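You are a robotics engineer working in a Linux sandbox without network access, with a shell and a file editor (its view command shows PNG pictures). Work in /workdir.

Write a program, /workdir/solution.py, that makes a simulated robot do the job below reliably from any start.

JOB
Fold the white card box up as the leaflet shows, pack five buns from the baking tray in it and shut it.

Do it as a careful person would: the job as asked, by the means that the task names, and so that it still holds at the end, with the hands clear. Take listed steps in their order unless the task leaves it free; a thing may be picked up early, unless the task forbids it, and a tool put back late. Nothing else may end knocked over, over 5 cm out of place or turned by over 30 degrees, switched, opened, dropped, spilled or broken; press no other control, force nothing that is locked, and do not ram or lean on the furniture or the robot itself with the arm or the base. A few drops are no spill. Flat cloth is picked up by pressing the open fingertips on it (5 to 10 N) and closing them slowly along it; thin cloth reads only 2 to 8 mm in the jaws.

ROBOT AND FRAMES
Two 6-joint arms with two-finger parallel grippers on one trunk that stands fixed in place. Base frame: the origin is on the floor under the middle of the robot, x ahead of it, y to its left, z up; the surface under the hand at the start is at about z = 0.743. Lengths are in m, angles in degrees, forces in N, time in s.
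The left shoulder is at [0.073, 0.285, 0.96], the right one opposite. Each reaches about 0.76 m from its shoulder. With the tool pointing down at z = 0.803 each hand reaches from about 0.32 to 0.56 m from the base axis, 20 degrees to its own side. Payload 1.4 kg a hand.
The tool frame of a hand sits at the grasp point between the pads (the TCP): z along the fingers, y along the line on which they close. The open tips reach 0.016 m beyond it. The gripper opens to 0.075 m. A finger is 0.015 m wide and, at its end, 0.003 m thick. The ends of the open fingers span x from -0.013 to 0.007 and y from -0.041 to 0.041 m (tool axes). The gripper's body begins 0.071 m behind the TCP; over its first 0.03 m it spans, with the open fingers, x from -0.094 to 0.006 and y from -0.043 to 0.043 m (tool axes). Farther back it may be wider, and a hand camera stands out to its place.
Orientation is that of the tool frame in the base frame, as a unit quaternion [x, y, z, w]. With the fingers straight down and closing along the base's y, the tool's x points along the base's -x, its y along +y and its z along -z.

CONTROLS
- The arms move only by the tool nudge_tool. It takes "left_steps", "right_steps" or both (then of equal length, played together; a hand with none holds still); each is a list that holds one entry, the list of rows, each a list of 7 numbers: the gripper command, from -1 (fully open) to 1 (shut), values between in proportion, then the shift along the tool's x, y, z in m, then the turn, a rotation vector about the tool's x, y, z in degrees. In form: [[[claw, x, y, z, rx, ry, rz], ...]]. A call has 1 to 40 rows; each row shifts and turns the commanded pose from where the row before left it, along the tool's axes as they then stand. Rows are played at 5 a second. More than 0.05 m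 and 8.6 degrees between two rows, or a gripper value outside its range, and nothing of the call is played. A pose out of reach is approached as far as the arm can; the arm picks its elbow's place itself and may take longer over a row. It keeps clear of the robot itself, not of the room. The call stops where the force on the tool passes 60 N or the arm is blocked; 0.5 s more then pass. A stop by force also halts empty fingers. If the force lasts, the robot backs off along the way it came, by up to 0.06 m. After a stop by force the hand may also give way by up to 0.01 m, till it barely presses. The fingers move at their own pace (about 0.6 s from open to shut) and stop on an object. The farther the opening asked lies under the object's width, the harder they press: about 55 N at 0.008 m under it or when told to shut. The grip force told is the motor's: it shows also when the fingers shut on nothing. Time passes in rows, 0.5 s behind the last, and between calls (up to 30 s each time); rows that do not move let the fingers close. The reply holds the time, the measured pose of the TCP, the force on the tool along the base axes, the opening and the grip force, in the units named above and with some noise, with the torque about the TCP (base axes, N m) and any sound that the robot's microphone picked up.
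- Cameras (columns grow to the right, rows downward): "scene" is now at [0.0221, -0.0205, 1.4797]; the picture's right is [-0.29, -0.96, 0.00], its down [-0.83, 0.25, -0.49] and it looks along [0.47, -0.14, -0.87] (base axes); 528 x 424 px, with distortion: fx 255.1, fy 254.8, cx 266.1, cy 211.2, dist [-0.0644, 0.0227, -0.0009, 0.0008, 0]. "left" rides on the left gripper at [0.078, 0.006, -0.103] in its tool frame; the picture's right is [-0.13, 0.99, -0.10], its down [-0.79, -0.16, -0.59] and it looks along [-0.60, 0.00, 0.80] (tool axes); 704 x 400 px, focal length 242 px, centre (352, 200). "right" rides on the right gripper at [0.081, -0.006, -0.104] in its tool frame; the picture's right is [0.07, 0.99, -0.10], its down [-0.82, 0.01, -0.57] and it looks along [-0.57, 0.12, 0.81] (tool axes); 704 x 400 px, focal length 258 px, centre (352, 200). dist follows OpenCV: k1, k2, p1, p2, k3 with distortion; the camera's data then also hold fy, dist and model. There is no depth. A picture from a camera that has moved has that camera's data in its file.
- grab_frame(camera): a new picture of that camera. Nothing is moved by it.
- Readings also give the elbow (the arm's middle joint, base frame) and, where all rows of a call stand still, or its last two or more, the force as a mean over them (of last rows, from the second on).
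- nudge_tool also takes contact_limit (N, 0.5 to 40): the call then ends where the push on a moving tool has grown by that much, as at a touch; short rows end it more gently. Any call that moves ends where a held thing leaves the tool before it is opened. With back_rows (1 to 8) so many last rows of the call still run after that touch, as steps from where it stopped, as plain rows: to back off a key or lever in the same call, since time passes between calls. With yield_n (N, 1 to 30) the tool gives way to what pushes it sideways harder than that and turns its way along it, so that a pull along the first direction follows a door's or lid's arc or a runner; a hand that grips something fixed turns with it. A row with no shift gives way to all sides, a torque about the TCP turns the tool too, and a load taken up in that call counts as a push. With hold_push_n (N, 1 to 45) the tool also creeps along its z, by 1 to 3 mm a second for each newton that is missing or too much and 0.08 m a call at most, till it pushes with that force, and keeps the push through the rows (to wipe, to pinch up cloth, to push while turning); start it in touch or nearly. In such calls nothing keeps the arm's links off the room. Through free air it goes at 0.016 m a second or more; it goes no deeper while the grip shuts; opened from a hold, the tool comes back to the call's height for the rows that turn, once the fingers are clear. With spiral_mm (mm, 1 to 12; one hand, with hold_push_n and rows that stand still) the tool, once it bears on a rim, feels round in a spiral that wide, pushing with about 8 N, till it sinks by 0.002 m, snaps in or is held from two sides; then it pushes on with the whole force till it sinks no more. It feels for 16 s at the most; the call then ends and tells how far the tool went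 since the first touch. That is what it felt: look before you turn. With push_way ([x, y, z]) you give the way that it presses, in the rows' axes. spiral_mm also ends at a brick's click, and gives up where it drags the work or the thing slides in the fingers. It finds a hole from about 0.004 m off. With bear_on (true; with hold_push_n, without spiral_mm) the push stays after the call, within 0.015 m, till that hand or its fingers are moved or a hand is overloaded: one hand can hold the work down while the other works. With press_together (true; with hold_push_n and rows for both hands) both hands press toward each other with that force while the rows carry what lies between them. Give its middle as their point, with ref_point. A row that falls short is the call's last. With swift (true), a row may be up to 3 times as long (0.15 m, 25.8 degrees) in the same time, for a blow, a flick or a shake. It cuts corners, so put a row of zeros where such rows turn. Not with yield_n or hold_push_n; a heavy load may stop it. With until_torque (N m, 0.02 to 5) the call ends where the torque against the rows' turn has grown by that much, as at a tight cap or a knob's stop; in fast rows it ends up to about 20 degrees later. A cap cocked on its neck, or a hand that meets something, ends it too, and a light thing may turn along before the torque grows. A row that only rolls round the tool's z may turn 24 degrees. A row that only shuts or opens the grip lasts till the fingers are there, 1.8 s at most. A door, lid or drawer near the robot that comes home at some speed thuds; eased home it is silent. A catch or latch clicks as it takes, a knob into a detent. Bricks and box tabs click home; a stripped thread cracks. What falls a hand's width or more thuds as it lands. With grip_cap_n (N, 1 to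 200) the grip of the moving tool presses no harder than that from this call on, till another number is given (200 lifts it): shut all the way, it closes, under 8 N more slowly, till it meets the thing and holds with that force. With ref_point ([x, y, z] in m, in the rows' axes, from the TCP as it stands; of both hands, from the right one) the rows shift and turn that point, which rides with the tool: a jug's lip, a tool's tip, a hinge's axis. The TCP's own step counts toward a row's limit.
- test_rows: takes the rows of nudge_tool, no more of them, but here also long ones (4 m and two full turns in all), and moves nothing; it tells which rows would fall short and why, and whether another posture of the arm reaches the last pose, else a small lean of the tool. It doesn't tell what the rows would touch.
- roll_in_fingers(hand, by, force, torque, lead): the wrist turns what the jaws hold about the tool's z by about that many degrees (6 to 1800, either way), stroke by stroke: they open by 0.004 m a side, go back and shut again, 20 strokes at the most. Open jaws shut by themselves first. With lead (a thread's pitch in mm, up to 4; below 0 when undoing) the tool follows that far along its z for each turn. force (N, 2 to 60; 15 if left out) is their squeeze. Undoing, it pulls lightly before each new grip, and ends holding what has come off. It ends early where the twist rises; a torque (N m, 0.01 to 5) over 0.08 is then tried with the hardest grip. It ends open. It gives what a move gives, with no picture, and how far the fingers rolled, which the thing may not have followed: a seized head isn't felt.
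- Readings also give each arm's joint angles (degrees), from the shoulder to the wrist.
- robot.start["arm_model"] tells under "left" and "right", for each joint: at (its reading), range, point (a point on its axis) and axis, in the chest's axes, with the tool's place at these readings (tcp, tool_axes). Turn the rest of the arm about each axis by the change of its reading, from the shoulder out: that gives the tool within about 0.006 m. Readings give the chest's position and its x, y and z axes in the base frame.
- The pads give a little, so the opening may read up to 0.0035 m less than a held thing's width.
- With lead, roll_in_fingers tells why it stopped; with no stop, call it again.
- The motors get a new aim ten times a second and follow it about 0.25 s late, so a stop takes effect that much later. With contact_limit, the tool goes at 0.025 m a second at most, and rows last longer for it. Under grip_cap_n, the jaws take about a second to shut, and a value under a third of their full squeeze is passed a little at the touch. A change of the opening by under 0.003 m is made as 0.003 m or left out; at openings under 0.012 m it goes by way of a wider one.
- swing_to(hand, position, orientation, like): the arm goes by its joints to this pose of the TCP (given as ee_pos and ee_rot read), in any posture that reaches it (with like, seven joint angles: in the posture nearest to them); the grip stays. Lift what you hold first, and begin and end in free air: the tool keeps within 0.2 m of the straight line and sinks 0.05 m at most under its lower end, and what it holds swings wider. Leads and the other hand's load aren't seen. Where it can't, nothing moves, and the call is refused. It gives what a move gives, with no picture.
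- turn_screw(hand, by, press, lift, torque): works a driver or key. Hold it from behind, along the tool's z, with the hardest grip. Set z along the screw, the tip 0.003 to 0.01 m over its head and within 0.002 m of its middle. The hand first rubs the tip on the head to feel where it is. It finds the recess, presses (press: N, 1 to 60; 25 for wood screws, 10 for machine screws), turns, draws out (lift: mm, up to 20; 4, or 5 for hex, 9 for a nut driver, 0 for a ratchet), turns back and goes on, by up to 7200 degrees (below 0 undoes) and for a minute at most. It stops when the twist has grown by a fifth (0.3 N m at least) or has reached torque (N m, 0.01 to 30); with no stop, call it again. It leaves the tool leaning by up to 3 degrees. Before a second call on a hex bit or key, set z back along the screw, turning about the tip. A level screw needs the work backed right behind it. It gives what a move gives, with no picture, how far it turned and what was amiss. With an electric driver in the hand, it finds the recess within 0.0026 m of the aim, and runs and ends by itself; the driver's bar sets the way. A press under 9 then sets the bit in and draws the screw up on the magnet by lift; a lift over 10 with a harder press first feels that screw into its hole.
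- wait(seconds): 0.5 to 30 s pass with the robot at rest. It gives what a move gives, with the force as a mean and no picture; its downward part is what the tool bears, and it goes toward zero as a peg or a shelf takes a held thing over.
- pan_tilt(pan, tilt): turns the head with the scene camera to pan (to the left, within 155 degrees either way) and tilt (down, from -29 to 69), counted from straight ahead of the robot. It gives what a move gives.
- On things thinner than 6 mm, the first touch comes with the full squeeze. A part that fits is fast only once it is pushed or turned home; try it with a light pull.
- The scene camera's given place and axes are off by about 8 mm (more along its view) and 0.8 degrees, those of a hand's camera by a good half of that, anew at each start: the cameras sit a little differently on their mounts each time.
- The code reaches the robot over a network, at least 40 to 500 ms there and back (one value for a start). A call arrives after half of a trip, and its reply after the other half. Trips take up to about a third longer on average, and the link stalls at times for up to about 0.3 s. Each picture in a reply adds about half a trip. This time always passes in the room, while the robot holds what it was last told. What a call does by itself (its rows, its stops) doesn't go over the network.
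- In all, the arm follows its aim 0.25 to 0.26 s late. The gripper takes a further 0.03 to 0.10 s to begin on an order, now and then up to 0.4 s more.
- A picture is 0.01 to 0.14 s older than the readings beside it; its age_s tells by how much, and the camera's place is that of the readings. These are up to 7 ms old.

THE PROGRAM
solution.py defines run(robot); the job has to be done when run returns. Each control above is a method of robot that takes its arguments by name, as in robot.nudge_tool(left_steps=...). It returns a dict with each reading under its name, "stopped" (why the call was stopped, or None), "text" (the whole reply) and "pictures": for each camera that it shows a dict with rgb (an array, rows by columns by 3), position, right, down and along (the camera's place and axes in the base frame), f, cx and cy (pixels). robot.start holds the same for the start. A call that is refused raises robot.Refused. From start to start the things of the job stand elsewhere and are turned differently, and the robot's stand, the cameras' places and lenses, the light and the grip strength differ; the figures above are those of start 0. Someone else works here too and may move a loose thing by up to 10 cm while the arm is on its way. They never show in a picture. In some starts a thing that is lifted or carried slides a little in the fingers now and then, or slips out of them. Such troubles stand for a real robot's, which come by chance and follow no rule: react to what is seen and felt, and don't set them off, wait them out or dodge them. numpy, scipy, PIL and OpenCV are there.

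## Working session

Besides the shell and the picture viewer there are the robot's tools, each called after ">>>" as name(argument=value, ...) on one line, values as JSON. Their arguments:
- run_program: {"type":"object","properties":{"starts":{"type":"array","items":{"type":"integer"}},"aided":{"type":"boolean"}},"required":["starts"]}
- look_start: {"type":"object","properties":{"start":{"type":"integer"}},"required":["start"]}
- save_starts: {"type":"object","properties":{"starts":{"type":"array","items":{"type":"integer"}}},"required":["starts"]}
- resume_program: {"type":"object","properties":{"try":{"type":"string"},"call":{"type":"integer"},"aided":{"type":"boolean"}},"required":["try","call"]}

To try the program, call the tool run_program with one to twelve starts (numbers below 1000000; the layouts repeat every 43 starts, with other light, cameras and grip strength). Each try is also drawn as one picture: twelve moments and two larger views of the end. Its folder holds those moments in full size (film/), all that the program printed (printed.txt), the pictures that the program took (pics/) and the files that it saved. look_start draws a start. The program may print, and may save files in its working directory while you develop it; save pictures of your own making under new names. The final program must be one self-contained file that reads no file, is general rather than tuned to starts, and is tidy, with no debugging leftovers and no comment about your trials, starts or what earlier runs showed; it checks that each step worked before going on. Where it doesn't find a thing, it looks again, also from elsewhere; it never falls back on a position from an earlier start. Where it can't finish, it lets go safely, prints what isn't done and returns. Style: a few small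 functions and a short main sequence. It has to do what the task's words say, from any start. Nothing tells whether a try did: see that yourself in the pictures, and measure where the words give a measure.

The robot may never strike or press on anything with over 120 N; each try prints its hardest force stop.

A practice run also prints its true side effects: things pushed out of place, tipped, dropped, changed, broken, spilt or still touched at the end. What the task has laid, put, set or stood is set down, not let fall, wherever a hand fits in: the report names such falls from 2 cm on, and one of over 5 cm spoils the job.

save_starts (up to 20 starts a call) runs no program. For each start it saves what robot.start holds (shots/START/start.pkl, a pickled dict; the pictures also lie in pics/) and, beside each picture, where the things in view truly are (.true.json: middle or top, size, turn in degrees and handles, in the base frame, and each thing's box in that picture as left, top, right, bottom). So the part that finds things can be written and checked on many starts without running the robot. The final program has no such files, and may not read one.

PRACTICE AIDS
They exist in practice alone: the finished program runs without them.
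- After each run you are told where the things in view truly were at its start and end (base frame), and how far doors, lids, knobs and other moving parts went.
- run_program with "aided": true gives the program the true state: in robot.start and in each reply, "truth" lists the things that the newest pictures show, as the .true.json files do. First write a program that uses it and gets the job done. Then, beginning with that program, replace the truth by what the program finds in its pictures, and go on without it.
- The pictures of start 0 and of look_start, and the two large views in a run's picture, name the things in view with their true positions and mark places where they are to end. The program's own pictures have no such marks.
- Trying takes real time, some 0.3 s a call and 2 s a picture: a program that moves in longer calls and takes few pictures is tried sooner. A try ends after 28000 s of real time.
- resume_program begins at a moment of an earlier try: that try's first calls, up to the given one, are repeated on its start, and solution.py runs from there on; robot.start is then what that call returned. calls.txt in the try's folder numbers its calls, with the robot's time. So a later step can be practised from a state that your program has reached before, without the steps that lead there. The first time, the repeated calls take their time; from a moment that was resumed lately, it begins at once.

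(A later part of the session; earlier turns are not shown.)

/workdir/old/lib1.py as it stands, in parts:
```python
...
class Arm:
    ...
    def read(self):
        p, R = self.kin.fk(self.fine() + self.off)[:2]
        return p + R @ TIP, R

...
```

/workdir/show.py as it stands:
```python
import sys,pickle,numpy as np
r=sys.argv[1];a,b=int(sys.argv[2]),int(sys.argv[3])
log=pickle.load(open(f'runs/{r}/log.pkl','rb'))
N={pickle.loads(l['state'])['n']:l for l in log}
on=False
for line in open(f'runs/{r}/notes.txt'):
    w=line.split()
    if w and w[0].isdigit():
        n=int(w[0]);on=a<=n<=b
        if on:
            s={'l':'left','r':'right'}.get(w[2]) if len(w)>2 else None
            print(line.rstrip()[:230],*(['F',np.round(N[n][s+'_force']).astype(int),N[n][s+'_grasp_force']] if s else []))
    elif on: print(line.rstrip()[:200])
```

>>> run_program(starts=[7,0,8,10,20,28], aided=true)

```text
start 7: the program ran to its end; ended at 845 s after 722 calls; force stops 0; side effects: none; picture: runs/073_start7/film.png
truly, at the start (base frame, m): white card box middle [0.414, 0.245, 0.733], turned -1.0 degrees; bun middle [0.472, -0.262, 0.748], turned 77.0 degrees; white card box inside top [0.414, 0.246, 0.734], turned -1.0 degrees; bun middle [0.467, -0.172, 0.748], turned -101.0 degrees; bun middle [0.406, -0.224, 0.748], turned 42.0 degrees; bun middle [0.528, -0.089, 0.748], turned -33.0 degrees; bun middle [0.431, -0.041, 0.748], turned 81.0 degrees; white card box front wall middle [0.412, 0.123, 0.733], turned to -0.0 degrees (shut 90.0, open 0.0); white card box left front ear middle [0.296, 0.124, 0.733], turned to -0.0 degrees (shut 90.0, open 0.0); white card box wall top middle [0.412, 0.096, 0.733], turned to -0.0 degrees (shut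 90.0, open 0.0); baking tray middle [0.461, -0.153, 0.736], turned -12.0 degrees; white card box inner wall middle [0.412, 0.068, 0.733], turned to 0.0 degrees (shut 90.0, open 0.0); white card box left side middle [0.297, 0.246, 0.733], turned to 0.0 degrees (shut 90.0, open 0.0); white card box right front ear middle [0.528, 0.121, 0.733], turned to -0.0 degrees (shut 90.0, open 0.0); white card box right side middle [0.53, 0.243, 0.733], turned to 0.0 degrees (shut 90.0, open 0.0); white card box back wall middle [0.415, 0.366, 0.733], turned to -0.0 degrees (shut 90.0, open 0.0)
truly, at the end (base frame, m): white card box middle [0.395, 0.216, 0.733], turned -23.0 degrees; bun middle [0.472, -0.262, 0.748], turned 77.0 degrees; white card box inside top [0.396, 0.218, 0.734], turned -23.0 degrees; bun middle [0.467, -0.172, 0.748], turned -101.0 degrees; bun middle [0.406, -0.224, 0.748], turned 42.0 degrees; bun middle [0.528, -0.089, 0.748], turned -33.0 degrees; bun middle [0.431, -0.041, 0.748], turned 81.0 degrees; white card box left lid wing middle [0.391, 0.479, 0.733], turned to 0.4 degrees (shut 90.0, open 0.0); white card box left back ear middle [0.37, 0.331, 0.761], turned to 85.1 degrees (shut 90.0, open 0.0); white card box left side middle [0.308, 0.253, 0.757], turned to 81.6 degrees (shut 90.0, open 0.0); white card box lid middle [0.488, 0.435, 0.733], turned to -0.0 degrees (shut 90.0, open 0.0); white card box back wall middle [0.442, 0.328, 0.733], turned to 0.0 degrees (shut 90.0, open 0.0); white card box lid flap middle [0.531, 0.537, 0.733], turned to 0.0 degrees (shut 90.0, open 0.0); white card box right back ear middle [0.494, 0.277, 0.761], turned to 86.6 degrees (shut 90.0, open 0.0); white card box left front ear middle [0.296,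 0.153, 0.761], turned to 83.5 degrees (shut 90.0, open 0.0); white card box right lid wing middle [0.587, 0.396, 0.733], turned to 0.0 degrees (shut 90.0, open 0.0)
truly, parts that move: white card box front wall turns from 90 (shut) to 0 (open) degrees: -0 at the start, -2.9 to 91.1 on the way, 52.4 at the end; white card box left front ear turns from 90 (shut) to 0 (open) degrees: -0 at the start, -7.6 to 143.6 on the way, 83.5 at the end; white card box wall top turns from 90 (shut) to 0 (open) degrees: -0 at the start, -0 to 74.1 on the way, 42.6 at the end; white card box inner wall turns from 90 (shut) to 0 (open) degrees: 0 at the start, 0 to 129.1 on the way, 61.8 at the end; white card box left side turns from 90 (shut) to 0 (open) degrees: 0 at the start, 0 to 138.2 on the way, 81.6 at the end; white card box right front ear turns from 90 (shut) to 0 (open) degrees: -0 at the start, -9.8 to 140.5 on the way, 81.7 at the end; white card box right side turns from 90 (shut) to 0 (open) degrees: 0 at the start, 0 to 139.3 on the way, 82.3 at the end; white card box back wall turns from 90 (shut) to 0 (open) degrees: -0 at the start, -0.4 to 2.8 on the way, 0 at the end
Trying to lock the front: the tabs did not click home.
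Trying to lock the front: the tabs did not click home.
Trying to lock the front: the tabs did not click home.
Trying to lock the front: the tabs did not click home.
NOT DONE 6

start 0: the program ran to its end; ended at 2977 s after 2273 calls; force stops 0; side effects: none; picture: runs/073_start0/film.png
truly, at the start (base frame, m): white card box middle [0.449, 0.038, 0.744], turned -4.0 degrees; bun middle [0.418, -0.237, 0.759], turned -158.0 degrees; white card box inside top [0.449, 0.04, 0.746], turned -4.0 degrees; bun middle [0.327, -0.416, 0.759], turned 102.0 degrees; bun middle [0.479, -0.296, 0.759], turned 156.0 degrees; bun middle [0.349, -0.343, 0.759], turned -112.0 degrees; bun middle [0.258, -0.351, 0.759], turned -38.0 degrees; baking tray middle [0.371, -0.322, 0.748], turned 125.0 degrees; white card box left side middle [0.333, 0.045, 0.744], turned to 0.0 degrees (shut 90.0, open 0.0); white card box left front ear middle [0.326, -0.077, 0.744], turned to -0.0 degrees (shut 90.0, open 0.0); white card box left back ear middle [0.341, 0.166, 0.744], turned to 0.0 degrees (shut 90.0, open 0.0); white card box front wall middle [0.442, -0.083, 0.744], turned to -0.0 degrees (shut 90.0, open 0.0); white card box wall top middle [0.44, -0.111, 0.744], turned to -0.0 degrees (shut 90.0, open 0.0); white card box inner wall middle [0.438, -0.138, 0.744], turned to 0.0 degrees (shut 90.0, open 0.0); white card box back wall middle [0.457, 0.159, 0.744], turned to -0.0 degrees (shut 90.0, open 0.0); white card box right side middle [0.565, 0.031, 0.744], turned to 0.0 degrees (shut 90.0, open 0.0)
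truly, at the end (base frame, m): white card box middle [0.416, 0.139, 0.745], turned -3.0 degrees; bun middle [0.418, -0.237, 0.759], turned -158.0 degrees; white card box inside top [0.417, 0.141, 0.746], turned -3.0 degrees; bun middle [0.327, -0.416, 0.759], turned 102.0 degrees; bun middle [0.479, -0.296, 0.759], turned 156.0 degrees; bun middle [0.349, -0.343, 0.759], turned -112.0 degrees; bun middle [0.258, -0.351, 0.759], turned -38.0 degrees; white card box left lid wing middle [0.325, 0.386, 0.745], turned to 0.2 degrees (shut 90.0, open 0.0); white card box lid flap middle [0.437, 0.479, 0.761], turned to 52.8 degrees (shut 90.0, open 0.0); white card box lid middle [0.431, 0.376, 0.744], turned to 0.0 degrees (shut 90.0, open 0.0); baking tray middle [0.371, -0.322, 0.748], turned 125.0 degrees; white card box left back ear middle [0.358, 0.238, 0.769], turned to 86.5 degrees (shut 90.0, open 0.0); white card box back wall middle [0.424, 0.26, 0.745], turned to -0.0 degrees (shut 90.0, open 0.0); white card box right lid wing middle [0.537, 0.373, 0.745], turned to 0.3 degrees (shut 90.0, open 0.0); white card box right back ear middle [0.487, 0.23, 0.77], turned to 85.8 degrees (shut 90.0, open 0.0); white card box left side middle [0.325, 0.145, 0.769], turned to 89.4 degrees (shut 90.0, open 0.0)
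truly, parts that move: white card box left side turns from 90 (shut) to 0 (open) degrees: 0 at the start, 0 to 136 on the way, 89.4 at the end; white card box left front ear turns from 90 (shut) to 0 (open) degrees: -0 at the start, -3.4 to 143 on the way, 89.6 at the end; white card box left back ear turns from 90 (shut) to 0 (open) degrees: 0 at the start, -3.4 to 151.7 on the way, 86.5 at the end; white card box front wall turns from 90 (shut) to 0 (open) degrees: -0 at the start, -2.7 to 89.5 on the way, 89.5 at the end; white card box wall top turns from 90 (shut) to 0 (open) degrees: -0 at the start, -0.1 to 111.3 on the way, 80.9 at the end; white card box inner wall turns from 90 (shut) to 0 (open) degrees: 0 at the start, 0 to 98.3 on the way, 98.2 at the end; white card box back wall turns from 90 (shut) to 0 (open) degrees: -0 at the start, -1.4 to 0.6 on the way, -0 at the end; white card box right side turns from 90 (shut) to 0 (open) degrees: 0 at the start, 0 to 135.6 on the way, 88.7 at the end
Trying to raise the sides: the left side would not fold.
Trying to raise the sides: the left side would not fold.
Trying to raise the sides: the right side would not fold.
Trying to crease the front: the inner wall would not fold.
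Trying to fold the wings and the flap: the right lid wing would not fold.
Trying to fold the wings and the flap: the right lid wing would not fold.
Trying to fold the wings and the flap: the right lid wing would not fold.
Trying to fold the wings and the flap: the right lid wing would not fold.
NOT DONE 7

start 8: the program ran to its end; ended at 524 s after 408 calls; force stops 0; side effects: bun box hangs over the edge; picture: runs/073_start8/film.png
truly, at the start (base frame, m): white card box middle [0.441, 0.195, 0.743], turned 11.0 degrees; bun middle [0.519, -0.124, 0.759], turned -74.0 degrees; white card box inside top [0.44, 0.196, 0.744], turned 11.0 degrees; bun middle [0.367, -0.158, 0.759], turned 98.0 degrees; bun middle [0.461, -0.17, 0.759], turned 111.0 degrees; bun middle [0.408, -0.231, 0.759], turned -46.0 degrees; bun middle [0.565, -0.178, 0.759], turned 106.0 degrees; white card box left front ear middle [0.35, 0.052, 0.743], turned to -0.0 degrees (shut 90.0, open 0.0); white card box left side middle [0.327, 0.173, 0.743], turned to 0.0 degrees (shut 90.0, open 0.0); white card box front wall middle [0.463, 0.075, 0.743], turned to -0.0 degrees (shut 90.0, open 0.0); white card box wall top middle [0.469, 0.048, 0.743], turned to -0.0 degrees (shut 90.0, open 0.0); white card box inner wall middle [0.474, 0.021, 0.743], turned to 0.0 degrees (shut 90.0, open 0.0); white card box left back ear middle [0.304, 0.291, 0.743], turned to 0.0 degrees (shut 90.0, open 0.0); white card box back wall middle [0.418, 0.314, 0.743], turned to -0.0 degrees (shut 90.0, open 0.0); baking tray middle [0.467, -0.178, 0.746], turned 107.0 degrees; white card box right front ear middle [0.578, 0.096, 0.743], turned to -0.0 degrees (shut 90.0, open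 0.0)
truly, at the end (base frame, m): white card box middle [0.316, 0.242, 0.743], turned -5.0 degrees; bun middle [0.519, -0.124, 0.759], turned -74.0 degrees; white card box inside top [0.316, 0.243, 0.744], turned -5.0 degrees; bun middle [0.367, -0.158, 0.759], turned 98.0 degrees; bun middle [0.461, -0.17, 0.759], turned 111.0 degrees; bun middle [0.408, -0.231, 0.759], turned -46.0 degrees; bun middle [0.565, -0.178, 0.759], turned 106.0 degrees; white card box left lid wing middle [0.229, 0.49, 0.743], turned to 0.0 degrees (shut 90.0, open 0.0); white card box left back ear middle [0.229, 0.37, 0.766], turned to -1.2 degrees (shut 90.0, open 0.0); white card box lid middle [0.335, 0.478, 0.743], turned to -0.0 degrees (shut 90.0, open 0.0); white card box lid flap middle [0.344, 0.589, 0.743], turned to 0.0 degrees (shut 90.0, open 0.0); white card box back wall middle [0.326, 0.363, 0.743], turned to 0.0 degrees (shut 90.0, open 0.0); white card box right lid wing middle [0.441, 0.473, 0.743], turned to 0.0 degrees (shut 90.0, open 0.0); white card box right back ear middle [0.422, 0.355, 0.767], turned to -1.3 degrees (shut 90.0, open 0.0); white card box left side middle [0.22, 0.249, 0.767], turned to 78.0 degrees (shut 90.0, open 0.0); white card box right side middle [0.412, 0.234, 0.767], turned to 80.3 degrees (shut 90.0, open 0.0)
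truly, parts that move: white card box left front ear turns from 90 (shut) to 0 (open) degrees: -0 at the start, -2.1 to -0 on the way, -1.1 at the end; white card box left side turns from 90 (shut) to 0 (open) degrees: 0 at the start, 0 to 135.1 on the way, 78 at the end; white card box front wall turns from 90 (shut) to 0 (open) degrees: -0 at the start, -0 to 0.1 on the way, 0.1 at the end; white card box wall top turns from 90 (shut) to 0 (open) degrees: -0 at the start, -0 to -0 on the way, -0 at the end; white card box inner wall turns from 90 (shut) to 0 (open) degrees: 0 at the start, 0 to 0 on the way, -0 at the end; white card box left back ear turns from 90 (shut) to 0 (open) degrees: 0 at the start, -2.1 to 0.2 on the way, -1.2 at the end; white card box back wall turns from 90 (shut) to 0 (open) degrees: -0 at the start, -0.1 to 0.2 on the way, 0 at the end; white card box right front ear turns from 90 (shut) to 0 (open) degrees: -0 at the start, -3.3 to 0.2 on the way, -1.3 at the end
Trying to raise the sides: the right side would not fold.
Trying to raise the sides: the left arm has no room for its work.
Trying to raise the sides: the left arm has no room for its work.
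Trying to raise the sides: the left arm has no room for its work.
NOT DONE 2

start 10: the program ran to its end; ended at 500 s after 423 calls; force stops 0; side effects: none; picture: runs/073_start10/film.png
truly, at the start (base frame, m): white card box middle [0.42, 0.288, 0.738], turned -35.0 degrees; bun middle [0.377, -0.019, 0.754], turned -151.0 degrees; white card box inside top [0.421, 0.289, 0.74], turned -35.0 degrees; bun middle [0.362, -0.192, 0.754], turned 58.0 degrees; bun middle [0.397, -0.1, 0.754], turned -61.0 degrees; bun middle [0.439, -0.182, 0.754], turned -171.0 degrees; bun middle [0.456, -0.014, 0.754], turned -25.0 degrees; baking tray middle [0.405, -0.091, 0.742], turned 0.0 degrees; white card box inner wall middle [0.318, 0.144, 0.738], turned to 0.0 degrees (shut 90.0, open 0.0); white card box wall top middle [0.334, 0.166, 0.738], turned to -0.0 degrees (shut 90.0, open 0.0); white card box front wall middle [0.35, 0.189, 0.738], turned to -0.0 degrees (shut 90.0, open 0.0); white card box left front ear middle [0.255, 0.255, 0.738], turned to -0.0 degrees (shut 90.0, open 0.0); white card box right front ear middle [0.444, 0.121, 0.738], turned to -0.0 degrees (shut 90.0, open 0.0); white card box left side middle [0.325, 0.355, 0.738], turned to 0.0 degrees (shut 90.0, open 0.0); white card box right side middle [0.515, 0.221, 0.738], turned to 0.0 degrees (shut 90.0, open 0.0); white card box back wall middle [0.49, 0.387, 0.738], turned to -0.0 degrees (shut 90.0, open 0.0)
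truly, at the end (base frame, m): white card box middle [0.399, 0.267, 0.739], turned 0.0 degrees; bun middle [0.377, -0.019, 0.754], turned -151.0 degrees; white card box inside top [0.399, 0.269, 0.74], turned 0.0 degrees; bun middle [0.362, -0.192, 0.754], turned 58.0 degrees; bun middle [0.397, -0.1, 0.754], turned -61.0 degrees; bun middle [0.439, -0.182, 0.754], turned -171.0 degrees; bun middle [0.456, -0.014, 0.754], turned -25.0 degrees; white card box left lid wing middle [0.292, 0.507, 0.739], turned to 0.8 degrees (shut 90.0, open 0.0); white card box left back ear middle [0.304, 0.387, 0.763], turned to 0.5 degrees (shut 90.0, open 0.0); white card box lid middle [0.398, 0.504, 0.739], turned to -0.0 degrees (shut 90.0, open 0.0); white card box back wall middle [0.399, 0.388, 0.739], turned to 0.0 degrees (shut 90.0, open 0.0); white card box lid flap middle [0.397, 0.616, 0.739], turned to 0.0 degrees (shut 90.0, open 0.0); white card box left side middle [0.305, 0.266, 0.763], turned to 82.4 degrees (shut 90.0, open 0.0); white card box right lid wing middle [0.504, 0.508, 0.739], turned to 0.2 degrees (shut 90.0, open 0.0); white card box right back ear middle [0.506, 0.388, 0.757], turned to 0.0 degrees (shut 90.0, open 0.0); white card box right side middle [0.507, 0.267, 0.757], turned to 49.4 degrees (shut 90.0, open 0.0)
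truly, parts that move: white card box inner wall turns from 90 (shut) to 0 (open) degrees: 0 at the start, 0 to 0 on the way, 0 at the end; white card box wall top turns from 90 (shut) to 0 (open) degrees: -0 at the start, -0 to -0 on the way, 0 at the end; white card box front wall turns from 90 (shut) to 0 (open) degrees: -0 at the start, -0 to 0.3 on the way, 0.1 at the end; white card box left front ear turns from 90 (shut) to 0 (open) degrees: -0 at the start, -11 to 0.5 on the way, 0.5 at the end; white card box right front ear turns from 90 (shut) to 0 (open) degrees: -0 at the start, -0 to 0.3 on the way, 0.3 at the end; white card box left side turns from 90 (shut) to 0 (open) degrees: 0 at the start, 0 to 139.8 on the way, 82.4 at the end; white card box right side turns from 90 (shut) to 0 (open) degrees: 0 at the start, 0 to 90.1 on the way, 49.4 at the end; white card box back wall turns from 90 (shut) to 0 (open) degrees: -0 at the start, -0.2 to 0.1 on the way, 0 at the end
Trying to raise the sides: the left side would not fold.
Trying to fold the ears: the right arm can't reach its work.
Trying to fold the ears: the right arm can't reach its work.
Trying to fold the ears: the right arm can't reach its work.
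Trying to fold the ears: the right arm can't reach its work.
NOT DONE 4

start 20: the program ran to its end; ended at 144 s after 101 calls; force stops 0; side effects: none; picture: runs/073_start20/film.png
truly, at the start (base frame, m): white card box middle [0.273, 0.279, 0.732], turned 8.0 degrees; bun middle [0.485, 0.007, 0.747], turned -153.0 degrees; white card box inside top [0.273, 0.28, 0.733], turned 8.0 degrees; bun middle [0.45, -0.18, 0.747], turned 8.0 degrees; bun middle [0.41, -0.018, 0.747], turned 88.0 degrees; bun middle [0.376, -0.167, 0.747], turned -177.0 degrees; bun middle [0.401, -0.105, 0.747], turned -103.0 degrees; baking tray middle [0.427, -0.092, 0.736], turned -9.0 degrees; white card box right front ear middle [0.405, 0.174, 0.732], turned to -0.0 degrees (shut 90.0, open 0.0); white card box front wall middle [0.29, 0.158, 0.732], turned to -0.0 degrees (shut 90.0, open 0.0); white card box wall top middle [0.294, 0.131, 0.732], turned to -0.0 degrees (shut 90.0, open 0.0); white card box inner wall middle [0.298, 0.104, 0.732], turned to 0.0 degrees (shut 90.0, open 0.0); white card box right side middle [0.388, 0.295, 0.732], turned to 0.0 degrees (shut 90.0, open 0.0); white card box left front ear middle [0.176, 0.141, 0.732], turned to -0.0 degrees (shut 90.0, open 0.0); white card box right back ear middle [0.37, 0.415, 0.732], turned to 0.0 degrees (shut 90.0, open 0.0); white card box back wall middle [0.256, 0.399, 0.732], turned to -0.0 degrees (shut 90.0, open 0.0)
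truly, at the end (base frame, m): white card box middle [0.303, 0.3, 0.732], turned 9.0 degrees; bun middle [0.485, 0.007, 0.747], turned -153.0 degrees; white card box inside top [0.302, 0.302, 0.734], turned 9.0 degrees; bun middle [0.45, -0.18, 0.747], turned 8.0 degrees; bun middle [0.41, -0.018, 0.747], turned 88.0 degrees; bun middle [0.376, -0.167, 0.747], turned -177.0 degrees; bun middle [0.401, -0.105, 0.747], turned -103.0 degrees; white card box lid middle [0.264, 0.534, 0.732], turned to -0.0 degrees (shut 90.0, open 0.0); white card box back wall middle [0.283, 0.42, 0.732], turned to 0.0 degrees (shut 90.0, open 0.0); white card box left lid wing middle [0.159, 0.52, 0.732], turned to 0.0 degrees (shut 90.0, open 0.0); white card box right lid wing middle [0.368, 0.555, 0.732], turned to 0.0 degrees (shut 90.0, open 0.0); white card box left back ear middle [0.169, 0.4, 0.732], turned to 0.0 degrees (shut 90.0, open 0.0); white card box lid flap middle [0.246, 0.644, 0.732], turned to 0.0 degrees (shut 90.0, open 0.0); white card box right back ear middle [0.397, 0.438, 0.732], turned to 0.0 degrees (shut 90.0, open 0.0); white card box left side middle [0.188, 0.281, 0.732], turned to 0.0 degrees (shut 90.0, open 0.0); white card box right side middle [0.417, 0.319, 0.732], turned to 0.0 degrees (shut 90.0, open 0.0)
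truly, parts that move: white card box right front ear turns from 90 (shut) to 0 (open) degrees: -0 at the start, -0 to -0 on the way, 0 at the end; white card box front wall turns from 90 (shut) to 0 (open) degrees: -0 at the start, -0 to -0 on the way, 0 at the end; white card box wall top turns from 90 (shut) to 0 (open) degrees: -0 at the start, -0 to -0 on the way, 0 at the end; white card box inner wall turns from 90 (shut) to 0 (open) degrees: 0 at the start, 0 to 0 on the way, 0 at the end; white card box right side turns from 90 (shut) to 0 (open) degrees: 0 at the start, 0 to 0 on the way, 0 at the end; white card box left front ear turns from 90 (shut) to 0 (open) degrees: -0 at the start, -0 to -0 on the way, 0 at the end; white card box right back ear turns from 90 (shut) to 0 (open) degrees: 0 at the start, 0 to 0 on the way, 0 at the end; white card box back wall turns from 90 (shut) to 0 (open) degrees: -0 at the start, -0 to -0 on the way, 0 at the end
Trying to raise the sides: the left arm has no room for its work.
Trying to raise the sides: the left arm has no room for its work.
Trying to raise the sides: the left arm has no room for its work.
Trying to raise the sides: the left arm has no room for its work.
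NOT DONE 2

start 28: the program ran to its end; ended at 501 s after 308 calls; force stops 0; side effects: none; picture: runs/073_start28/film.png
truly, at the start (base frame, m): white card box middle [0.538, 0.15, 0.745], turned 36.0 degrees; bun middle [0.583, -0.141, 0.76], turned 67.0 degrees; white card box inside top [0.537, 0.151, 0.747], turned 36.0 degrees; bun middle [0.672, -0.111, 0.76], turned -2.0 degrees; bun middle [0.481, -0.098, 0.76], turned -98.0 degrees; bun middle [0.652, -0.204, 0.76], turned 14.0 degrees; bun middle [0.48, -0.166, 0.76], turned 115.0 degrees; white card box left back ear middle [0.373, 0.179, 0.745], turned to 0.0 degrees (shut 90.0, open 0.0); white card box left lid wing middle [0.31, 0.281, 0.745], turned to 0.0 degrees (shut 90.0, open 0.0); white card box left side middle [0.444, 0.081, 0.745], turned to 0.0 degrees (shut 90.0, open 0.0); white card box back wall middle [0.466, 0.248, 0.745], turned to -0.0 degrees (shut 90.0, open 0.0); white card box lid middle [0.398, 0.341, 0.745], turned to -0.0 degrees (shut 90.0, open 0.0); white card box left front ear middle [0.516, -0.017, 0.745], turned to -0.0 degrees (shut 90.0, open 0.0); white card box lid flap middle [0.332, 0.431, 0.745], turned to -0.0 degrees (shut 90.0, open 0.0); white card box right back ear middle [0.56, 0.316, 0.745], turned to 0.0 degrees (shut 90.0, open 0.0); white card box front wall middle [0.609, 0.052, 0.745], turned to -0.0 degrees (shut 90.0, open 0.0)
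truly, at the end (base frame, m): white card box middle [0.439, 0.238, 0.745], turned 3.0 degrees; bun middle [0.583, -0.141, 0.76], turned 67.0 degrees; white card box inside top [0.439, 0.239, 0.747], turned 3.0 degrees; bun middle [0.672, -0.111, 0.76], turned -2.0 degrees; bun middle [0.481, -0.098, 0.76], turned -98.0 degrees; bun middle [0.652, -0.204, 0.76], turned 14.0 degrees; bun middle [0.48, -0.166, 0.76], turned 115.0 degrees; white card box left lid wing middle [0.321, 0.472, 0.745], turned to -0.0 degrees (shut 90.0, open 0.0); white card box left back ear middle [0.339, 0.353, 0.769], turned to 0.4 degrees (shut 90.0, open 0.0); white card box lid middle [0.427, 0.475, 0.745], turned to -0.0 degrees (shut 90.0, open 0.0); white card box lid flap middle [0.421, 0.586, 0.745], turned to 0.0 degrees (shut 90.0, open 0.0); white card box back wall middle [0.433, 0.359, 0.745], turned to 0.0 degrees (shut 90.0, open 0.0); white card box left side middle [0.345, 0.233, 0.77], turned to 82.1 degrees (shut 90.0, open 0.0); white card box right lid wing middle [0.533, 0.483, 0.745], turned to 0.1 degrees (shut 90.0, open 0.0); white card box right back ear middle [0.529, 0.363, 0.769], turned to -0.5 degrees (shut 90.0, open 0.0); white card box right side middle [0.535, 0.243, 0.77], turned to 80.9 degrees (shut 90.0, open 0.0)
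truly, parts that move: white card box left back ear turns from 90 (shut) to 0 (open) degrees: 0 at the start, -10.3 to 0.4 on the way, 0.4 at the end; white card box left lid wing turns from 90 (shut) to 0 (open) degrees: 0 at the start, 0 to 0 on the way, -0 at the end; white card box left side turns from 90 (shut) to 0 (open) degrees: 0 at the start, 0 to 139.6 on the way, 82.1 at the end; white card box back wall turns from 90 (shut) to 0 (open) degrees: -0 at the start, -0 to 0.1 on the way, 0 at the end; white card box lid turns from 90 (shut) to 0 (open) degrees: -0 at the start, -0.1 to -0 on the way, -0 at the end; white card box left front ear turns from 90 (shut) to 0 (open) degrees: -0 at the start, -10.3 to 0.4 on the way, 0.4 at the end; white card box lid flap turns from 90 (shut) to 0 (open) degrees: -0 at the start, -0 to -0 on the way, 0 at the end; white card box right back ear turns from 90 (shut) to 0 (open) degrees: 0 at the start, -5.6 to 0.2 on the way, -0.5 at the end
Trying to calibrate the right arm: the right arm can't reach its work.
Trying to calibrate the right arm: the right arm can't reach its work.
Trying to calibrate the right arm: the right arm can't reach its work.
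Trying to calibrate the right arm: the right arm can't reach its work.
NOT DONE 3
```

```bash
cd /workdir; for s in 0 20 28; do echo "== $s"; python3 show.py 073_start$s 0 60 | sed -n '1,/## 1/p' | cut -c1-150; done
```

```text
== 0
1 pan_ | 449 38 744 -4
3 6s l [250 500 959] err [ 0  0 -1  0  0  0] w 74.9/75 | F [1 1 0] 0.1
5 8s r [ 249 -501  959] err [-1 -1 -1  0  0  0] w 74.9/75 | F [ 1 -1  1] 0.2
8 15s l [-23  50  -6] err [-3  0 -7  0  1  0] w 0.0/0 | F [ 3 -1  8] 31.6
10 20s l [-81 245  -1] err [-4 -1 -2  0  1  0] w 0.0/0 | 415 139 745 -8 F [-1  0 -1] 32.0
12 24s l [-235  456  210] err [1 2 2 0 0 0] w 74.9/75 | F [0 0 0] 0.0
15 30s l [-23  46  -7] err [-3 -4 -8  0  0  0] w 0.0/0 | 415 139 744 -8 F [ 3 -1 10] 32.3
17 33s l [-46 143  -1] err [-2 -3 -2  0  0  0] w 0.0/0 | 408 191 745 -9 F [ 5  0 -3] 32.8
19 37s l [-221  338  205] err [ 0 -2 -3  0  0  0] w 74.6/75 | F [ 0  0 -1] 0.0
## 0 fetch_the_blank call 20 box 408 191 745 -9
22 44s l [-14  66 111] err [-3 -3  1  0  0  0] w 74.6/75 | F [-1  1  1] 0.1
25 53s l [ 33  24 121] err [-3 -3  1  0  0  0] w 74.6/75 | F [-3  1  0] 0.1
27 54s l [ 33  24 121] err [-3 -2  1  0  0  0] w 74.6/75 | F [ 0 -1 -1] 0.0
30 59s l [-90 104 133] err [-1 -2  3  0  0  0] w 74.6/75 | F [ 4  0 -1] 0.1
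    calibrate 0.93 pose err [6.  5.9 0.1 1.3] off [ 0.1  0.  -0.2 -0.8  1.  -1.3]
## 1 calibrate_the_left_arm call 31 box 408 191 745 -9
== 20
1 pan_ | 273 279 732 8
3 5s l [248 500 960] err [-2  0  0  0  0  0] w 75.0/75 | F [1 1 0] 0.1
5 9s r [ 249 -501  960] err [-1 -1  0  0  0  0] w 75.0/75 | F [1 0 0] 0.0
8 14s l [ 2 46 -5] err [22 -4 -6 -1 -5  0] w 0.0/0 | F [1 0 0] 32.1
10 18s l [54 78  1] err [ 2 -1  0  0  0  0] w 0.0/0 | 279 282 732 9 F [-4  0  1] 33.0
12 22s l [  4 232 221] err [2 0 1 0 0 0] w 75.0/75 | F [ 0 -1 -1] 0.0
15 27s l [-6 48 -5] err [14 -2 -6  0 -3  0] w 0.0/0 | F [-1  0  3] 26.1
17 30s l [44 74 -1] err [ 0 -2 -2  0  0  0] w 0.0/0 | 303 300 732 9 F [ 4  1 -2] 26.8
19 34s l [ -6 230 222] err [-1  1  1  0  0  0] w 75.0/75 | F [3 2 0] 0.1
## 0 fetch_the_blank call 20 box 303 300 732 9
22 43s l [ 12  67 110] err [ 0 -2  0 -1  0  0] w 75.0/75 | F [1 1 0] 0.0
25 52s l [ 43  12 121] err [ 0 -1  1 -1  0  0] w 75.0/75 | F [ 0  1 -1] 0.0
27 54s l [ 43  12 121] err [ 0 -1  1 -1  0  0] w 75.0/75 | F [ 1 -1  0] 0.1
30 59s l [-48 130 130] err [ 0 -1  0  0  0  0] w 75.0/75 | F [-1 -1  0] 0.0
    calibrate 0.87 pose err [10.  -4.2  0.1 -0.6] off [-0.   0.  -0.4 -1.8 -2.1  0.3]
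## 1 calibrate_the_left_arm call 31 box 303 300 732 9
== 28
1 pan_ | 538 150 745 36
3 5s l [251 499 961] err [ 1 -1  1  0  0  0] w 74.9/75 | F [1 2 0] 0.1
5 8s r [ 251 -500  961] err [1 0 1 0 0 0] w 74.9/75 | F [2 0 1] 0.0
8 14s l [-21  49  12] err [-1 -1 11  0  0  0] w 0.0/0 | F [-2  0 14] 29.0
10 20s l [  7 195  14] err [ 14 -18  13  -4  -3   0] w 0.0/0 | 481 258 745 34 F [ 6 -2  6] 29.2
12 23s l [-21 453 228] err [2 3 1 0 0 0] w 74.9/75 | 481 259 745 34 F [0 0 0] 0.1
15 29s l [-25  47  10] err [-5 -3  9  0  0  0] w 0.0/0 | F [-5  0 17] 29.7
17 32s l [-13  85  12] err [  1 -24  11  -4  -1   0] w 0.0/0 | 470 288 745 34 F [-3 -3  9] 29.5
19 36s l [-56 327 225] err [-4 -1 -1  0  1  0] w 74.6/75 | 469 289 745 34 F [0 0 0] 0.0
## 0 fetch_the_blank call 20 box 469 289 745 34
22 44s l [ 41  56 111] err [ 1 -2  1  0 -1 -1] w 74.6/75 | F [-1  0  0] 0.0
25 53s l [ 43  -8 121] err [-1 -2  1  0 -1 -1] w 74.6/75 | F [ 6  0 -1] 0.0
27 55s l [ 44  -8 121] err [-1 -2  1  0  0  0] w 74.6/75 | F [1 0 0] 0.0
30 60s l [ 12 138 133] err [ 2  0  3  0 -1 -1] w 74.6/75 | F [-2 -1  0] 0.0
    calibrate 0.91 pose err [ 1.8  3.1 -1.2  1.1] off [0.  0.3 0.2 0.3 0.3 0.7]
## 1 calibrate_the_left_arm call 31 box 469 289 745 34
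```

```bash
cd /workdir && python3 show.py 073_start0 30 150 | cut -c1-150 | head -75
```

```text
30 59s l [-90 104 133] err [-1 -2  3  0  0  0] w 74.6/75 | F [ 4  0 -1] 0.1
    calibrate 0.93 pose err [6.  5.9 0.1 1.3] off [ 0.1  0.  -0.2 -0.8  1.  -1.3]
## 1 calibrate_the_left_arm call 31 box 408 191 745 -9
33 66s l [-112   16   22] err [ 0  1 -1  0  0  0] w 74.6/75 | F [1 0 1] 0.0
    approach 0.91 pose err [2.  3.2 1.2 1.5] off [ 0.  -0.1 -0.1  0.   0.1 -0. ]
36 71s l [-120   20   -5] err [-9  5 -4  1  2  1] w 73.9/75 | 408 191 744 -9 F [-5  0 43] 0.1
38 72s l [-116   20   -5] err [-9  5 -4  1  2  1] w 65.3/52 | F [-6  0 40] 21.9
40 74s l [-115   19    0] err [-9  4 -4  1  2  1] w 64.4/52 | Ls13 F [-2  0 39] 17.8
42 76s l [-105   18    2] err [ 0  3 -7  0  0  1] w 50.8/52 | F [-1  1 38] 0.1
44 77s l [-98  17   9] err [ 0  1 -2  0  0  1] w 50.5/52 | F [-2  1 28] 0.0
46 79s l [-91  16   9] err [ 5  1 -4  0 -1  0] w 38.3/40 | 407 191 744 -9 F [-3  0 20] 0.0
48 81s l [-91  16   9] err [ 0  1 -1  0  1  0] w 38.0/40 | F [-4  2 22] 0.0
50 86s l [-110   14   21] err [ 1 -1  2  0  0  0] w 74.6/75 | F [-1  0  0] 0.1
52 89s l [-170    7   95] err [1 0 0 0 0 0] w 74.6/75 | F [1 1 0] 0.2
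    look 0.91 pose err [2.3 3.8 2.2 1.1] off [ 0.  -0.1 -0.  -0.1 -0.  -0. ]
55 92s l [-112   14   25] err [-1 -1  2  0  0  0] w 74.6/75 | F [ 0 -1  3] 0.1
    approach 0.93 pose err [2.9 3.9 2.2 1.5] off [ 0.  -0.1 -0.1  0.1 -0.  -0. ]
58 96s l [-120   19   -5] err [-9  4 -4  1  2  0] w 74.2/75 | F [-5  0 44] 0.1
60 98s l [-117   18   -5] err [-10   3  -4   1   2   0] w 65.3/52 | 407 191 744 -10 F [-4  1 44] 19.2
62 100s l [-115   18    0] err [-9  3 -4  0  2  1] w 64.7/52 | Ls14 F [-2  0 42] 19.5
64 102s l [-105   16    3] err [ 0  1 -6  0  1  0] w 50.2/52 | Ls4 F [-1  0 36] 0.0
66 104s l [-99  15  10] err [-2  0 -1  0  1  1] w 52.1/52 | F [-1  2 27] 0.1
68 105s l [-93  15  10] err [ 4  0 -4 -1 -1  1] w 39.6/40 | 406 191 744 -10 F [-1  1 20] 0.0
70 107s l [-92  15  10] err [-1  0 -1 -1  0  0] w 39.6/40 | F [-2  0 21] 0.0
72 113s l [-113   15   18] err [-2  0 -1 -1  0  0] w 74.9/75 | 407 191 745 -10 F [ 0  1 -2] 0.0
74 116s l [-170    5   93] err [ 1 -2 -2  0  0  0] w 74.9/75 | F [2 0 0] 0.0
    look 0.89 pose err [1.7 4.5 1.2 1.1] off [ 0.  -0.1 -0.  -0.1  0.  -0. ]
77 118s l [-111   17   26] err [0 2 2 0 0 0] w 74.9/75 | F [0 0 2] 0.0
    approach 0.95 pose err [2.3 4.6 1.2 1.6] off [ 0.  -0.1 -0.1 -0.  -0.  -0. ]
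80 123s l [-120   19   -6] err [-9  4 -4  1  2  0] w 74.6/75 | 407 191 744 -10 F [-4  2 43] 0.0
82 124s l [-118   19   -5] err [-10   4  -4   1   2   0] w 65.0/52 | 406 191 744 -10 Ls5 F [-3  2 38] 21.4
84 126s l [-116   19    0] err [-10   3  -4   0   2   0] w 64.4/52 | Ls16 F [-4  1 44] 17.6
86 128s l [-112   17    4] err [-6  2 -5  0  1  0] w 63.0/52 | Ls28 F [-2  1 39] 20.1
88 130s l [-104   15   11] err [-1  0 -2  0  0  0] w 61.7/52 | Ls39 F [ 0  1 29] 8.6
90 132s l [-106   15   14] err [-6  0 -3  0  1  0] w 53.1/40 | Ls45 F [ 3  0 19] 2.3
92 134s l [-112   16   12] err [-14   0  -2   0   3   0] w 45.2/40 | 407 191 744 -10 Ls41 F [-6  1 19] 10.0
94 139s l [-113   14   20] err [-1 -1  1 -1  0  0] w 74.9/75 | 407 191 745 -10 Ls15 F [ 0  0 -2] 0.2
96 142s l [-171    7   94] err [ 0  1 -1  0  0  0] w 74.9/75 | F [1 0 0] 0.0
    look 0.89 pose err [1.7 4.4 1.2 1.2] off [-0.  -0.1 -0.1 -0.  -0.  -0. ]
99 145s l [-113   15   26] err [-3  0  1  0  0  0] w 74.9/75 | F [0 0 1] 0.0
    approach 0.95 pose err [2.4 3.1 1.2 1.5] off [-0.  -0.1 -0.1  0.1 -0.1 -0. ]
102 148s l [-119   19   -2] err [-9  4 -2  1  3  0] w 74.6/75 | 407 191 744 -10 F [ 0  2 25] 0.0
104 151s l [-115   18   -1] err [-9  3 -2  1  3  0] w 65.7/40 | Ls16 F [ 0  1 23] 8.4
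106 153s l [-107   18    8] err [-3  3  0  1  2  0] w 59.1/40 | Ls34 F [ 0  0 24] 5.7
108 154s l [-108   17   11] err [-8  1 -1  1  3  0] w 50.8/40 | 408 191 744 -10 Ls43 F [-3  1 23] 3.8
110 156s l [-108   17   13] err [-14   2  -1   1   4   0] w 45.2/40 | 409 191 744 -9 Ls48 F [-6  2 20] 10.5
112 158s l [-108   18   13] err [-16   3   1   1   5   0] w 44.9/40 | Ls49 F [-2  0 20] 10.7
114 164s l [-106   16   20] err [3 1 1 0 0 0] w 74.9/75 | 410 191 745 -9 Ls23 F [ 2  0 -3] 0.1
116 166s l [-166    7   95] err [3 0 0 0 1 0] w 74.9/75 | F [1 0 0] 0.1
    look 0.88 pose err [1.3 4.  1.2 1.1] off [ 0.  -0.1 -0.1 -0.  -0.1 -0. ]
119 169s l [-108   16   26] err [0 1 1 0 0 0] w 74.9/75 | F [0 0 1] 0.1
    approach 0.97 pose err [2.2 3.9 1.2 1.6] off [ 0.  -0.1 -0.1  0.1 -0.1 -0. ]
122 173s l [-116   17   -2] err [-8  2 -3  1  1  0] w 74.9/75 | 410 191 744 -9 F [ 1  1 24] 0.1
124 175s l [-113   17   -2] err [-9  2 -2  1  2  0] w 65.0/40 | 409 191 744 -9 Ls24 F [ 0  2 24] 13.3
126 176s l [-106   16    7] err [-4  1 -1  0  1  0] w 56.4/40 | Ls44 F [-2  1 24] 6.2
128 178s l [-110   16   10] err [-13   1  -2   0   3   0] w 43.2/40 | 412 191 744 -9 Ls51 F [ 3  0 22] 4.7
130 180s l [-107   16   12] err [-18   1   0   0   4   0] w 42.6/40 | Ls60 F [-6  2 21] 6.6
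132 182s l [-107   16   12] err [-18   1   1   0   4   0] w 42.6/40 | F [-2  0 21] 6.2
134 188s l [-109   14   19] err [-1 -1  0  0  0  0] w 74.9/75 | 413 190 745 -9 Ls30 F [-1  0  0] 0.1
136 190s l [-117   84   94] err [ 0 -1 -1  0  0  0] w 74.9/75 | F [1 0 0] 0.1
    look 0.95 pose err [3.2 4.7 1.2 1.5] off [-0.  -0.  -0.   0.  -0.2 -0. ]
139 193s l [-105   14   25] err [ 0 -1  0  0  0  0] w 74.9/75 | F [0 0 0] 0.1
    approach 0.94 pose err [2.1 2.8 1.2 1.2] off [-0.  -0.1 -0.1  0.2 -0.  -0. ]
142 197s l [-111   18   -1] err [-7  3 -1  1  1  0] w 74.9/75 | 413 190 744 -9 F [ 1  0 24] 0.1
144 198s l [-106   19   -2] err [-6  4 -2  1  1  1] w 59.7/13 | 412 191 744 -9 Ls42 F [-1  0 24] 3.3
146 200s l [-92  17   4] err [ 5  2 -3  0 -1  1] w 39.6/13 | Ls80 F [-2  2 23] 1.1
148 202s l [-84  16   3] err [ 2  1 -5  0  0  0] w 14.9/13 | 413 191 744 -9 Ls113 F [ 0 -1 17] 3.4
150 204s l [-83  16   3] err [-9  1 -2  0  2  0] w 11.6/13 | Ls122 F [-5  0 21] 0.1
```

```bash
cd /workdir && cat > strokes.py <<'EOF'
# one line per lever stroke: width/angle(lateral error) per stage
import sys,pickle,re,numpy as np
exec(open('off.py').read())
run=sys.argv[1];lo,hi=(int(sys.argv[2]),int(sys.argv[3])) if len(sys.argv)>2 else (0,99999)
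cur=None;ang={}
for line in open(f'runs/{run}/notes.txt'):
    w=line.split()
    if w[0].isdigit(): n=int(w[0])
    if w[0].isdigit() and '|' in line:
        for k,v in re.findall(r' ([A-Za-z]{2,3})(-?\d+)',line.split('|')[1]): ang[k]=int(v)
    if not lo<=n<=hi: continue
    if w[0]=='approach': cur=[];a0=dict(ang);n0=n
    elif w[0].isdigit() and cur is not None and 'err' in line:
        e=[int(v) for v in re.search(r'err \[(.*?)\]',line)[1].split()]
        cur.append((float(re.search(r' w ([\d.]+)',line)[1]),dict(ang),e))
    elif w[0]=='look' and cur:
        ks=['Ls','Rs','fw','iw','fl','Lw','Rw']
        k=max(ks,key=lambda k:max(c[1].get(k,0) for c in cur)-min([c[1].get(k,0) for c in cur]+[a0.get(k,0)]))
        ax,sg={'Ls':(0,-1),'Rs':(0,1),'fw':(1,-1),'iw':(1,-1),'fl':(1,1),'Lw':(0,-1),'Rw':(0,1)}[k]
        print(n0,k,*[f"{c[0]:.0f}/{c[1].get(k,0)}{'+%d'%c[1].get('wt',0) if k=='iw' else ''}({sg*c[2][ax]})" for c in cur[:7]],'->',cur[-1][1].get(k,0),*re.findall(k+r' (-?\d+)/',line));cur=None
    elif w[0] in('##','!!'): print(line.strip()[:150])
EOF
python3 strokes.py 073_start7; python3 strokes.py 073_start10;  python3 strokes.py 073_start8;  python3 strokes.py 073_start28
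```

```text
## 0 fetch_the_blank call 6 box 414 245 733 -1
## 1 calibrate_the_left_arm call 17 box 414 245 733 -1
19 Ls 74/0(10) 66/0(11) 65/13(10) 64/26(6) 62/37(0) 60/47(-1) 60/47(0) -> 23
41 Ls 74/23(9) 67/24(9) 61/44(1) 54/57(2) 50/67(4) 50/67(5) 75/36(-1) -> 36
61 Ls 75/36(9) 65/38(9) 57/61(1) 49/80(-1) 39/98(-2) 18/124(-5) 75/71(-2) -> 71
88 Ls 75/71(8) 56/77(3) 44/111(-4) 34/135(-4) 31/138(-1) 31/138(0) 75/81(-2) -> 81
108 Rs 74/0(-3) 62/0(-1) 61/13(-1) 60/25(-3) 59/35(-4) 58/44(-2) 58/45(-1) -> 21
130 Rs 75/21(-2) 68/22(-2) 65/39(-7) 61/54(-10) 57/65(-9) 57/66(-7) 75/36(-1) -> 36
150 Rs 75/36(-2) 65/37(-1) 58/60(-7) 51/77(-9) 30/108(-14) 19/125(-10) 75/72(-2) -> 72 70
170 Rs 75/72(-2) 50/88(-10) 44/122(-9) 36/136(-13) 32/139(-10) 32/139(-10) 75/82(-2) -> 82
## 2 raise_the_sides call 188 box 413 232 733 1 Ls81 Rs82
## 3 calibrate_the_right_arm call 199 box 413 232 733 1 Ls?81 Rs?82
## 4 fold_the_ears call 249 box 420 232 733 -2 Ls82 Rs82 LF84 RF82 LB86 RB87
251 iw 75/0+0(0) 63/0+0(-2) 62/6+6(-4) 61/12+11(-5) 60/18+15(-4) 59/28+17(-4) 59/28+17(-4) -> 11 14
273 iw 75/11+3(0) 64/11+3(-3) 60/23+10(-3) 57/30+15(-2) 54/37+17(-1) 54/38+17(1) 74/17+4(1) -> 17 14
293 iw 74/17+4(0) 62/18+4(-3) 59/30+11(-4) 57/40+16(-5) 54/51+16(-5) 53/52+15(-4) 75/27+5(0) -> 27 31
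313 iw 75/27+5(1) 64/28+4(-1) 57/44+9(-2) 50/58+12(-2) 44/71+10(1) 44/73+10(4) 75/40+6(2) -> 40
333 iw 75/40+6(-1) 54/52+8(-8) 38/77+16(-12) 28/97+28(-10) 18/129+27(-9) 18/129+26(-6) 75/73+12(-2) -> 73 84
353 fw 75/-3(1) 62/-3(-3) 60/9(-2) 60/18(-3) 59/27(-3) 58/36(-2) 58/37(-2) -> 16
375 fw 75/16(1) 66/17(-1) 63/33(-3) 60/45(-2) 55/53(-1) 55/54(1) 75/27(2) -> 27
## 5 crease_the_front call 393 box 420 235 733 -2 Ls82 Rs82 LF83 RF82 LB85 RB87 fw27 wt?12 iw74
!! FAILED the tabs did not click home ['lock_the_front:982']
406 fw 75/26(-4) 75/26(2) 75/32(4) 75/43(5) 75/53(7) 75/60(9) 75/79(5) -> 52 69
!! FAILED the tabs did not click home ['lock_the_front:982']
491 iw 74/65+43(-2) 74/63+43(-2) 74/62+43(-5) 74/60+43(-9) 74/59+43(-10) 74/58+43(-8) 74/57+44(-7) -> 69 84
!! FAILED the tabs did not click home ['lock_the_front:982']
572 fw 75/79(-10) 75/91(-14) 74/91(-12) 74/91(-9) 74/91(-7) 74/91(-5) 74/91(-3) -> 52 67
!! FAILED the tabs did not click home ['lock_the_front:982']
## 6 lock_the_front call 722 box 395 216 733 -23 Ls82 Rs?82 LF84 RF?82 LB85 RB87 fw?52 wt?43 iw?62
## 0 fetch_the_blank call 6 box 420 288 738 -35
## 1 calibrate_the_left_arm call 17 box 420 288 738 -35
19 Ls 75/0(9) 66/0(7) 65/12(4) 64/24(2) 62/36(-3) 60/46(-3) 60/46(-3) -> 23
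41 Ls 75/23(4) 67/23(3) 62/44(-1) 56/58(0) 52/68(2) 52/68(3) 75/36(4) -> 36 40
61 Ls 75/28(2) 73/29(3) 67/52(-2) 61/68(-5) 54/83(-5) 51/82(0) 75/45(-1) -> 45
81 Ls 75/2(7) 61/2(2) 42/16(-6) 17/16(-10) 17/16(-1) 17/16(-1) 75/16(-4) -> 16
101 Ls 75/16(4) 67/17(2) 63/36(-1) 59/49(0) 52/56(2) 52/56(5) 75/26(3) -> 26
121 Ls 74/26(3) 67/27(3) 63/47(-2) 56/63(-2) 52/75(-1) 51/75(0) 74/38(2) -> 38 41
141 Ls 74/27(1) 73/28(3) 65/52(0) 59/68(-3) 51/80(-1) 51/80(1) 74/43(-1) -> 43
161 Ls 75/4(7) 75/6(8) 72/27(5) 67/41(3) 60/49(2) 60/50(4) 74/29(-1) -> 29
181 Ls 74/26(5) 67/27(3) 61/47(0) 56/63(-1) 49/72(3) 49/72(6) 75/35(3) -> 35 39
!! FAILED the left side would not fold ['raise_the_sides:944', 'crease:715']
219 Ls 75/35(4) 67/37(1) 61/58(-3) 53/76(-5) 45/92(-3) 42/92(1) 75/51(2) -> 51
239 Ls 75/40(0) 74/41(2) 64/68(-5) 49/94(-11) 28/127(-14) 24/136(-8) 75/77(-8) -> 77
266 Ls 75/77(7) 57/78(1) 43/116(-6) 34/136(-4) 31/139(-2) 30/140(-1) 75/83(1) -> 83
286 Rs 75/0(-4) 65/0(-5) 64/13(-6) 63/26(-9) 62/36(-9) 60/46(-6) 60/46(-6) -> 23
308 Rs 75/23(-1) 67/24(0) 62/44(-6) 58/59(-7) 51/66(-5) 51/67(-3) 75/36(0) -> 36
328 Rs 75/36(0) 65/38(0) 58/60(-5) 50/77(-6) 43/90(-4) 43/90(0) 75/49(-1) -> 49 106
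## 2 raise_the_sides call 346 box 399 267 739 0 Ls82 Rs49
## 3 calibrate_the_right_arm call 357 box 399 267 739 0 Ls?82 Rs?49
!! FAILED the right arm can't reach its work ['fold_the_ears:961', 'pin:739', 'travel:254', 'to:236', 'fail:154']
!! FAILED the right arm can't reach its work ['fold_the_ears:961', 'pin:739', 'travel:254', 'to:236', 'fail:154']
!! FAILED the right arm can't reach its work ['fold_the_ears:961', 'pin:739', 'travel:254', 'to:236', 'fail:154']
!! FAILED the right arm can't reach its work ['fold_the_ears:961', 'pin:739', 'travel:254', 'to:236', 'fail:154']
## 4 fold_the_ears call 423 box 399 267 739 0 Ls82 Rs49
## 0 fetch_the_blank call 13 box 424 227 743 9
## 1 calibrate_the_left_arm call 24 box 424 227 743 9
26 Ls 74/0(9) 64/0(10) 64/13(10) 63/25(8) 55/33(5) 38/12(3) 38/12(10) -> 12 17
50 Ls 75/12(7) 67/13(8) 65/32(2) 63/46(-1) 52/52(5) 45/48(15) 75/22(1) -> 22
72 Ls 75/22(8) 64/23(8) 60/43(3) 53/55(5) 43/59(13) 43/60(16) 75/28(-1) -> 28
92 Ls 75/28(12) 62/32(10) 55/55(6) 46/69(9) 39/81(14) 39/82(17) 75/45(-2) -> 45
112 Ls 75/45(11) 60/50(10) 26/102(-3) 17/118(11) 16/125(16) 16/125(17) 75/72(-4) -> 72
139 Ls 75/72(10) 56/76(6) 40/111(-1) 31/133(2) 22/135(10) 22/135(14) 75/79(-3) -> 79
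159 Rs 74/0(-7) 70/0(-2) 69/16(-1) 51/8(-6) 51/8(3) 39/8(-1) 39/8(1) -> 8
181 Rs 75/8(-3) 70/9(-2) 66/27(-2) 62/39(-3) 52/41(-2) 39/19(-3) 74/19(0) -> 19
201 Rs 75/19(-1) 67/20(0) 62/40(-3) 56/53(-1) 44/51(0) 44/52(4) 74/23(0) -> 23
221 Rs 74/23(-2) 66/24(-1) 59/45(-3) 54/59(-2) 44/60(0) 42/59(2) 75/28(2) -> 28
241 Rs 75/28(-3) 68/29(-2) 61/50(-6) 54/65(-7) 40/64(-3) 40/65(2) 74/34(-1) -> 34
261 Rs 74/34(-2) 59/48(-5) 40/85(-14) 25/114(-15) 15/122(-4) 14/124(-1) 75/71(0) -> 71
281 Rs 75/71(-1) 61/72(-4) 46/104(-12) 27/135(-8) 22/134(-1) 22/134(0) 75/79(0) -> 79
301 Rs 75/79(-2) 48/90(-10) 41/122(-9) 26/136(-7) 23/135(-1) 23/135(-1) 75/80(0) -> 80
321 Rs 75/80(-2) 60/80(-4) 44/117(-12) 23/136(-7) 22/135(-4) 22/135(-4) 75/80(1) -> 80
!! FAILED the right side would not fold ['raise_the_sides:947', 'crease:715']
!! FAILED the left arm has no room for its work ['raise_the_sides:945', 'slide:725', 'go:269', 'fail:154']
!! FAILED the left arm has no room for its work ['raise_the_sides:945', 'slide:725', 'go:269', 'fail:154']
!! FAILED the left arm has no room for its work ['raise_the_sides:945', 'slide:725', 'go:269', 'fail:154']
## 2 raise_the_sides call 408 box 316 242 743 -5 Ls78 Rs80
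## 0 fetch_the_blank call 20 box 469 289 745 34
## 1 calibrate_the_left_arm call 31 box 469 289 745 34
33 Ls 75/0(9) 66/0(8) 65/12(6) 64/24(3) 62/35(-1) 60/46(-2) 60/47(-1) -> 23 26
55 Ls 75/23(4) 65/24(5) 60/42(2) 56/57(2) 49/65(4) 49/65(7) 75/34(3) -> 34
75 Ls 75/34(5) 64/36(3) 57/59(-1) 47/80(-3) 18/119(-8) 13/123(3) 75/70(0) -> 70
102 Ls 75/70(8) 60/72(6) 43/113(-4) 31/136(0) 22/136(10) 22/136(14) 75/79(2) -> 79
122 Ls 75/79(8) 58/79(5) 40/122(-3) 32/136(1) 28/138(4) 25/139(7) 75/82(1) -> 82
142 Rs 74/0(-5) 65/0(-2) 64/13(-3) 57/24(-3) 55/34(2) 53/43(2) 53/43(3) -> 21
164 Rs 75/21(-1) 66/22(-1) 60/42(-6) 56/56(-6) 51/65(-3) 51/66(-2) 75/35(-3) -> 35
184 Rs 75/35(-1) 66/37(-1) 59/60(-7) 50/80(-10) 20/120(-16) 15/122(-4) 75/70(-2) -> 70
204 Rs 75/70(0) 46/88(-10) 44/106(-6) 34/132(-9) 23/137(-1) 23/137(3) 75/81(-2) -> 81
## 2 raise_the_sides call 222 box 439 238 745 3 Ls82 Rs81
!! FAILED the right arm can't reach its work ['calibrate_the_right_arm:953', 'calibrate:599', 'travel:254', 'to:236', 'fail:154']
!! FAILED the right arm can't reach its work ['calibrate_the_right_arm:953', 'calibrate:599', 'travel:254', 'to:236', 'fail:154']
!! FAILED the right arm can't reach its work ['calibrate_the_right_arm:953', 'calibrate:599', 'travel:254', 'to:236', 'fail:154']
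!! FAILED the right arm can't reach its work ['calibrate_the_right_arm:953', 'calibrate:599', 'travel:254', 'to:236', 'fail:154']
## 3 calibrate_the_right_arm call 308 box 439 238 745 3 Ls82 Rs81
```

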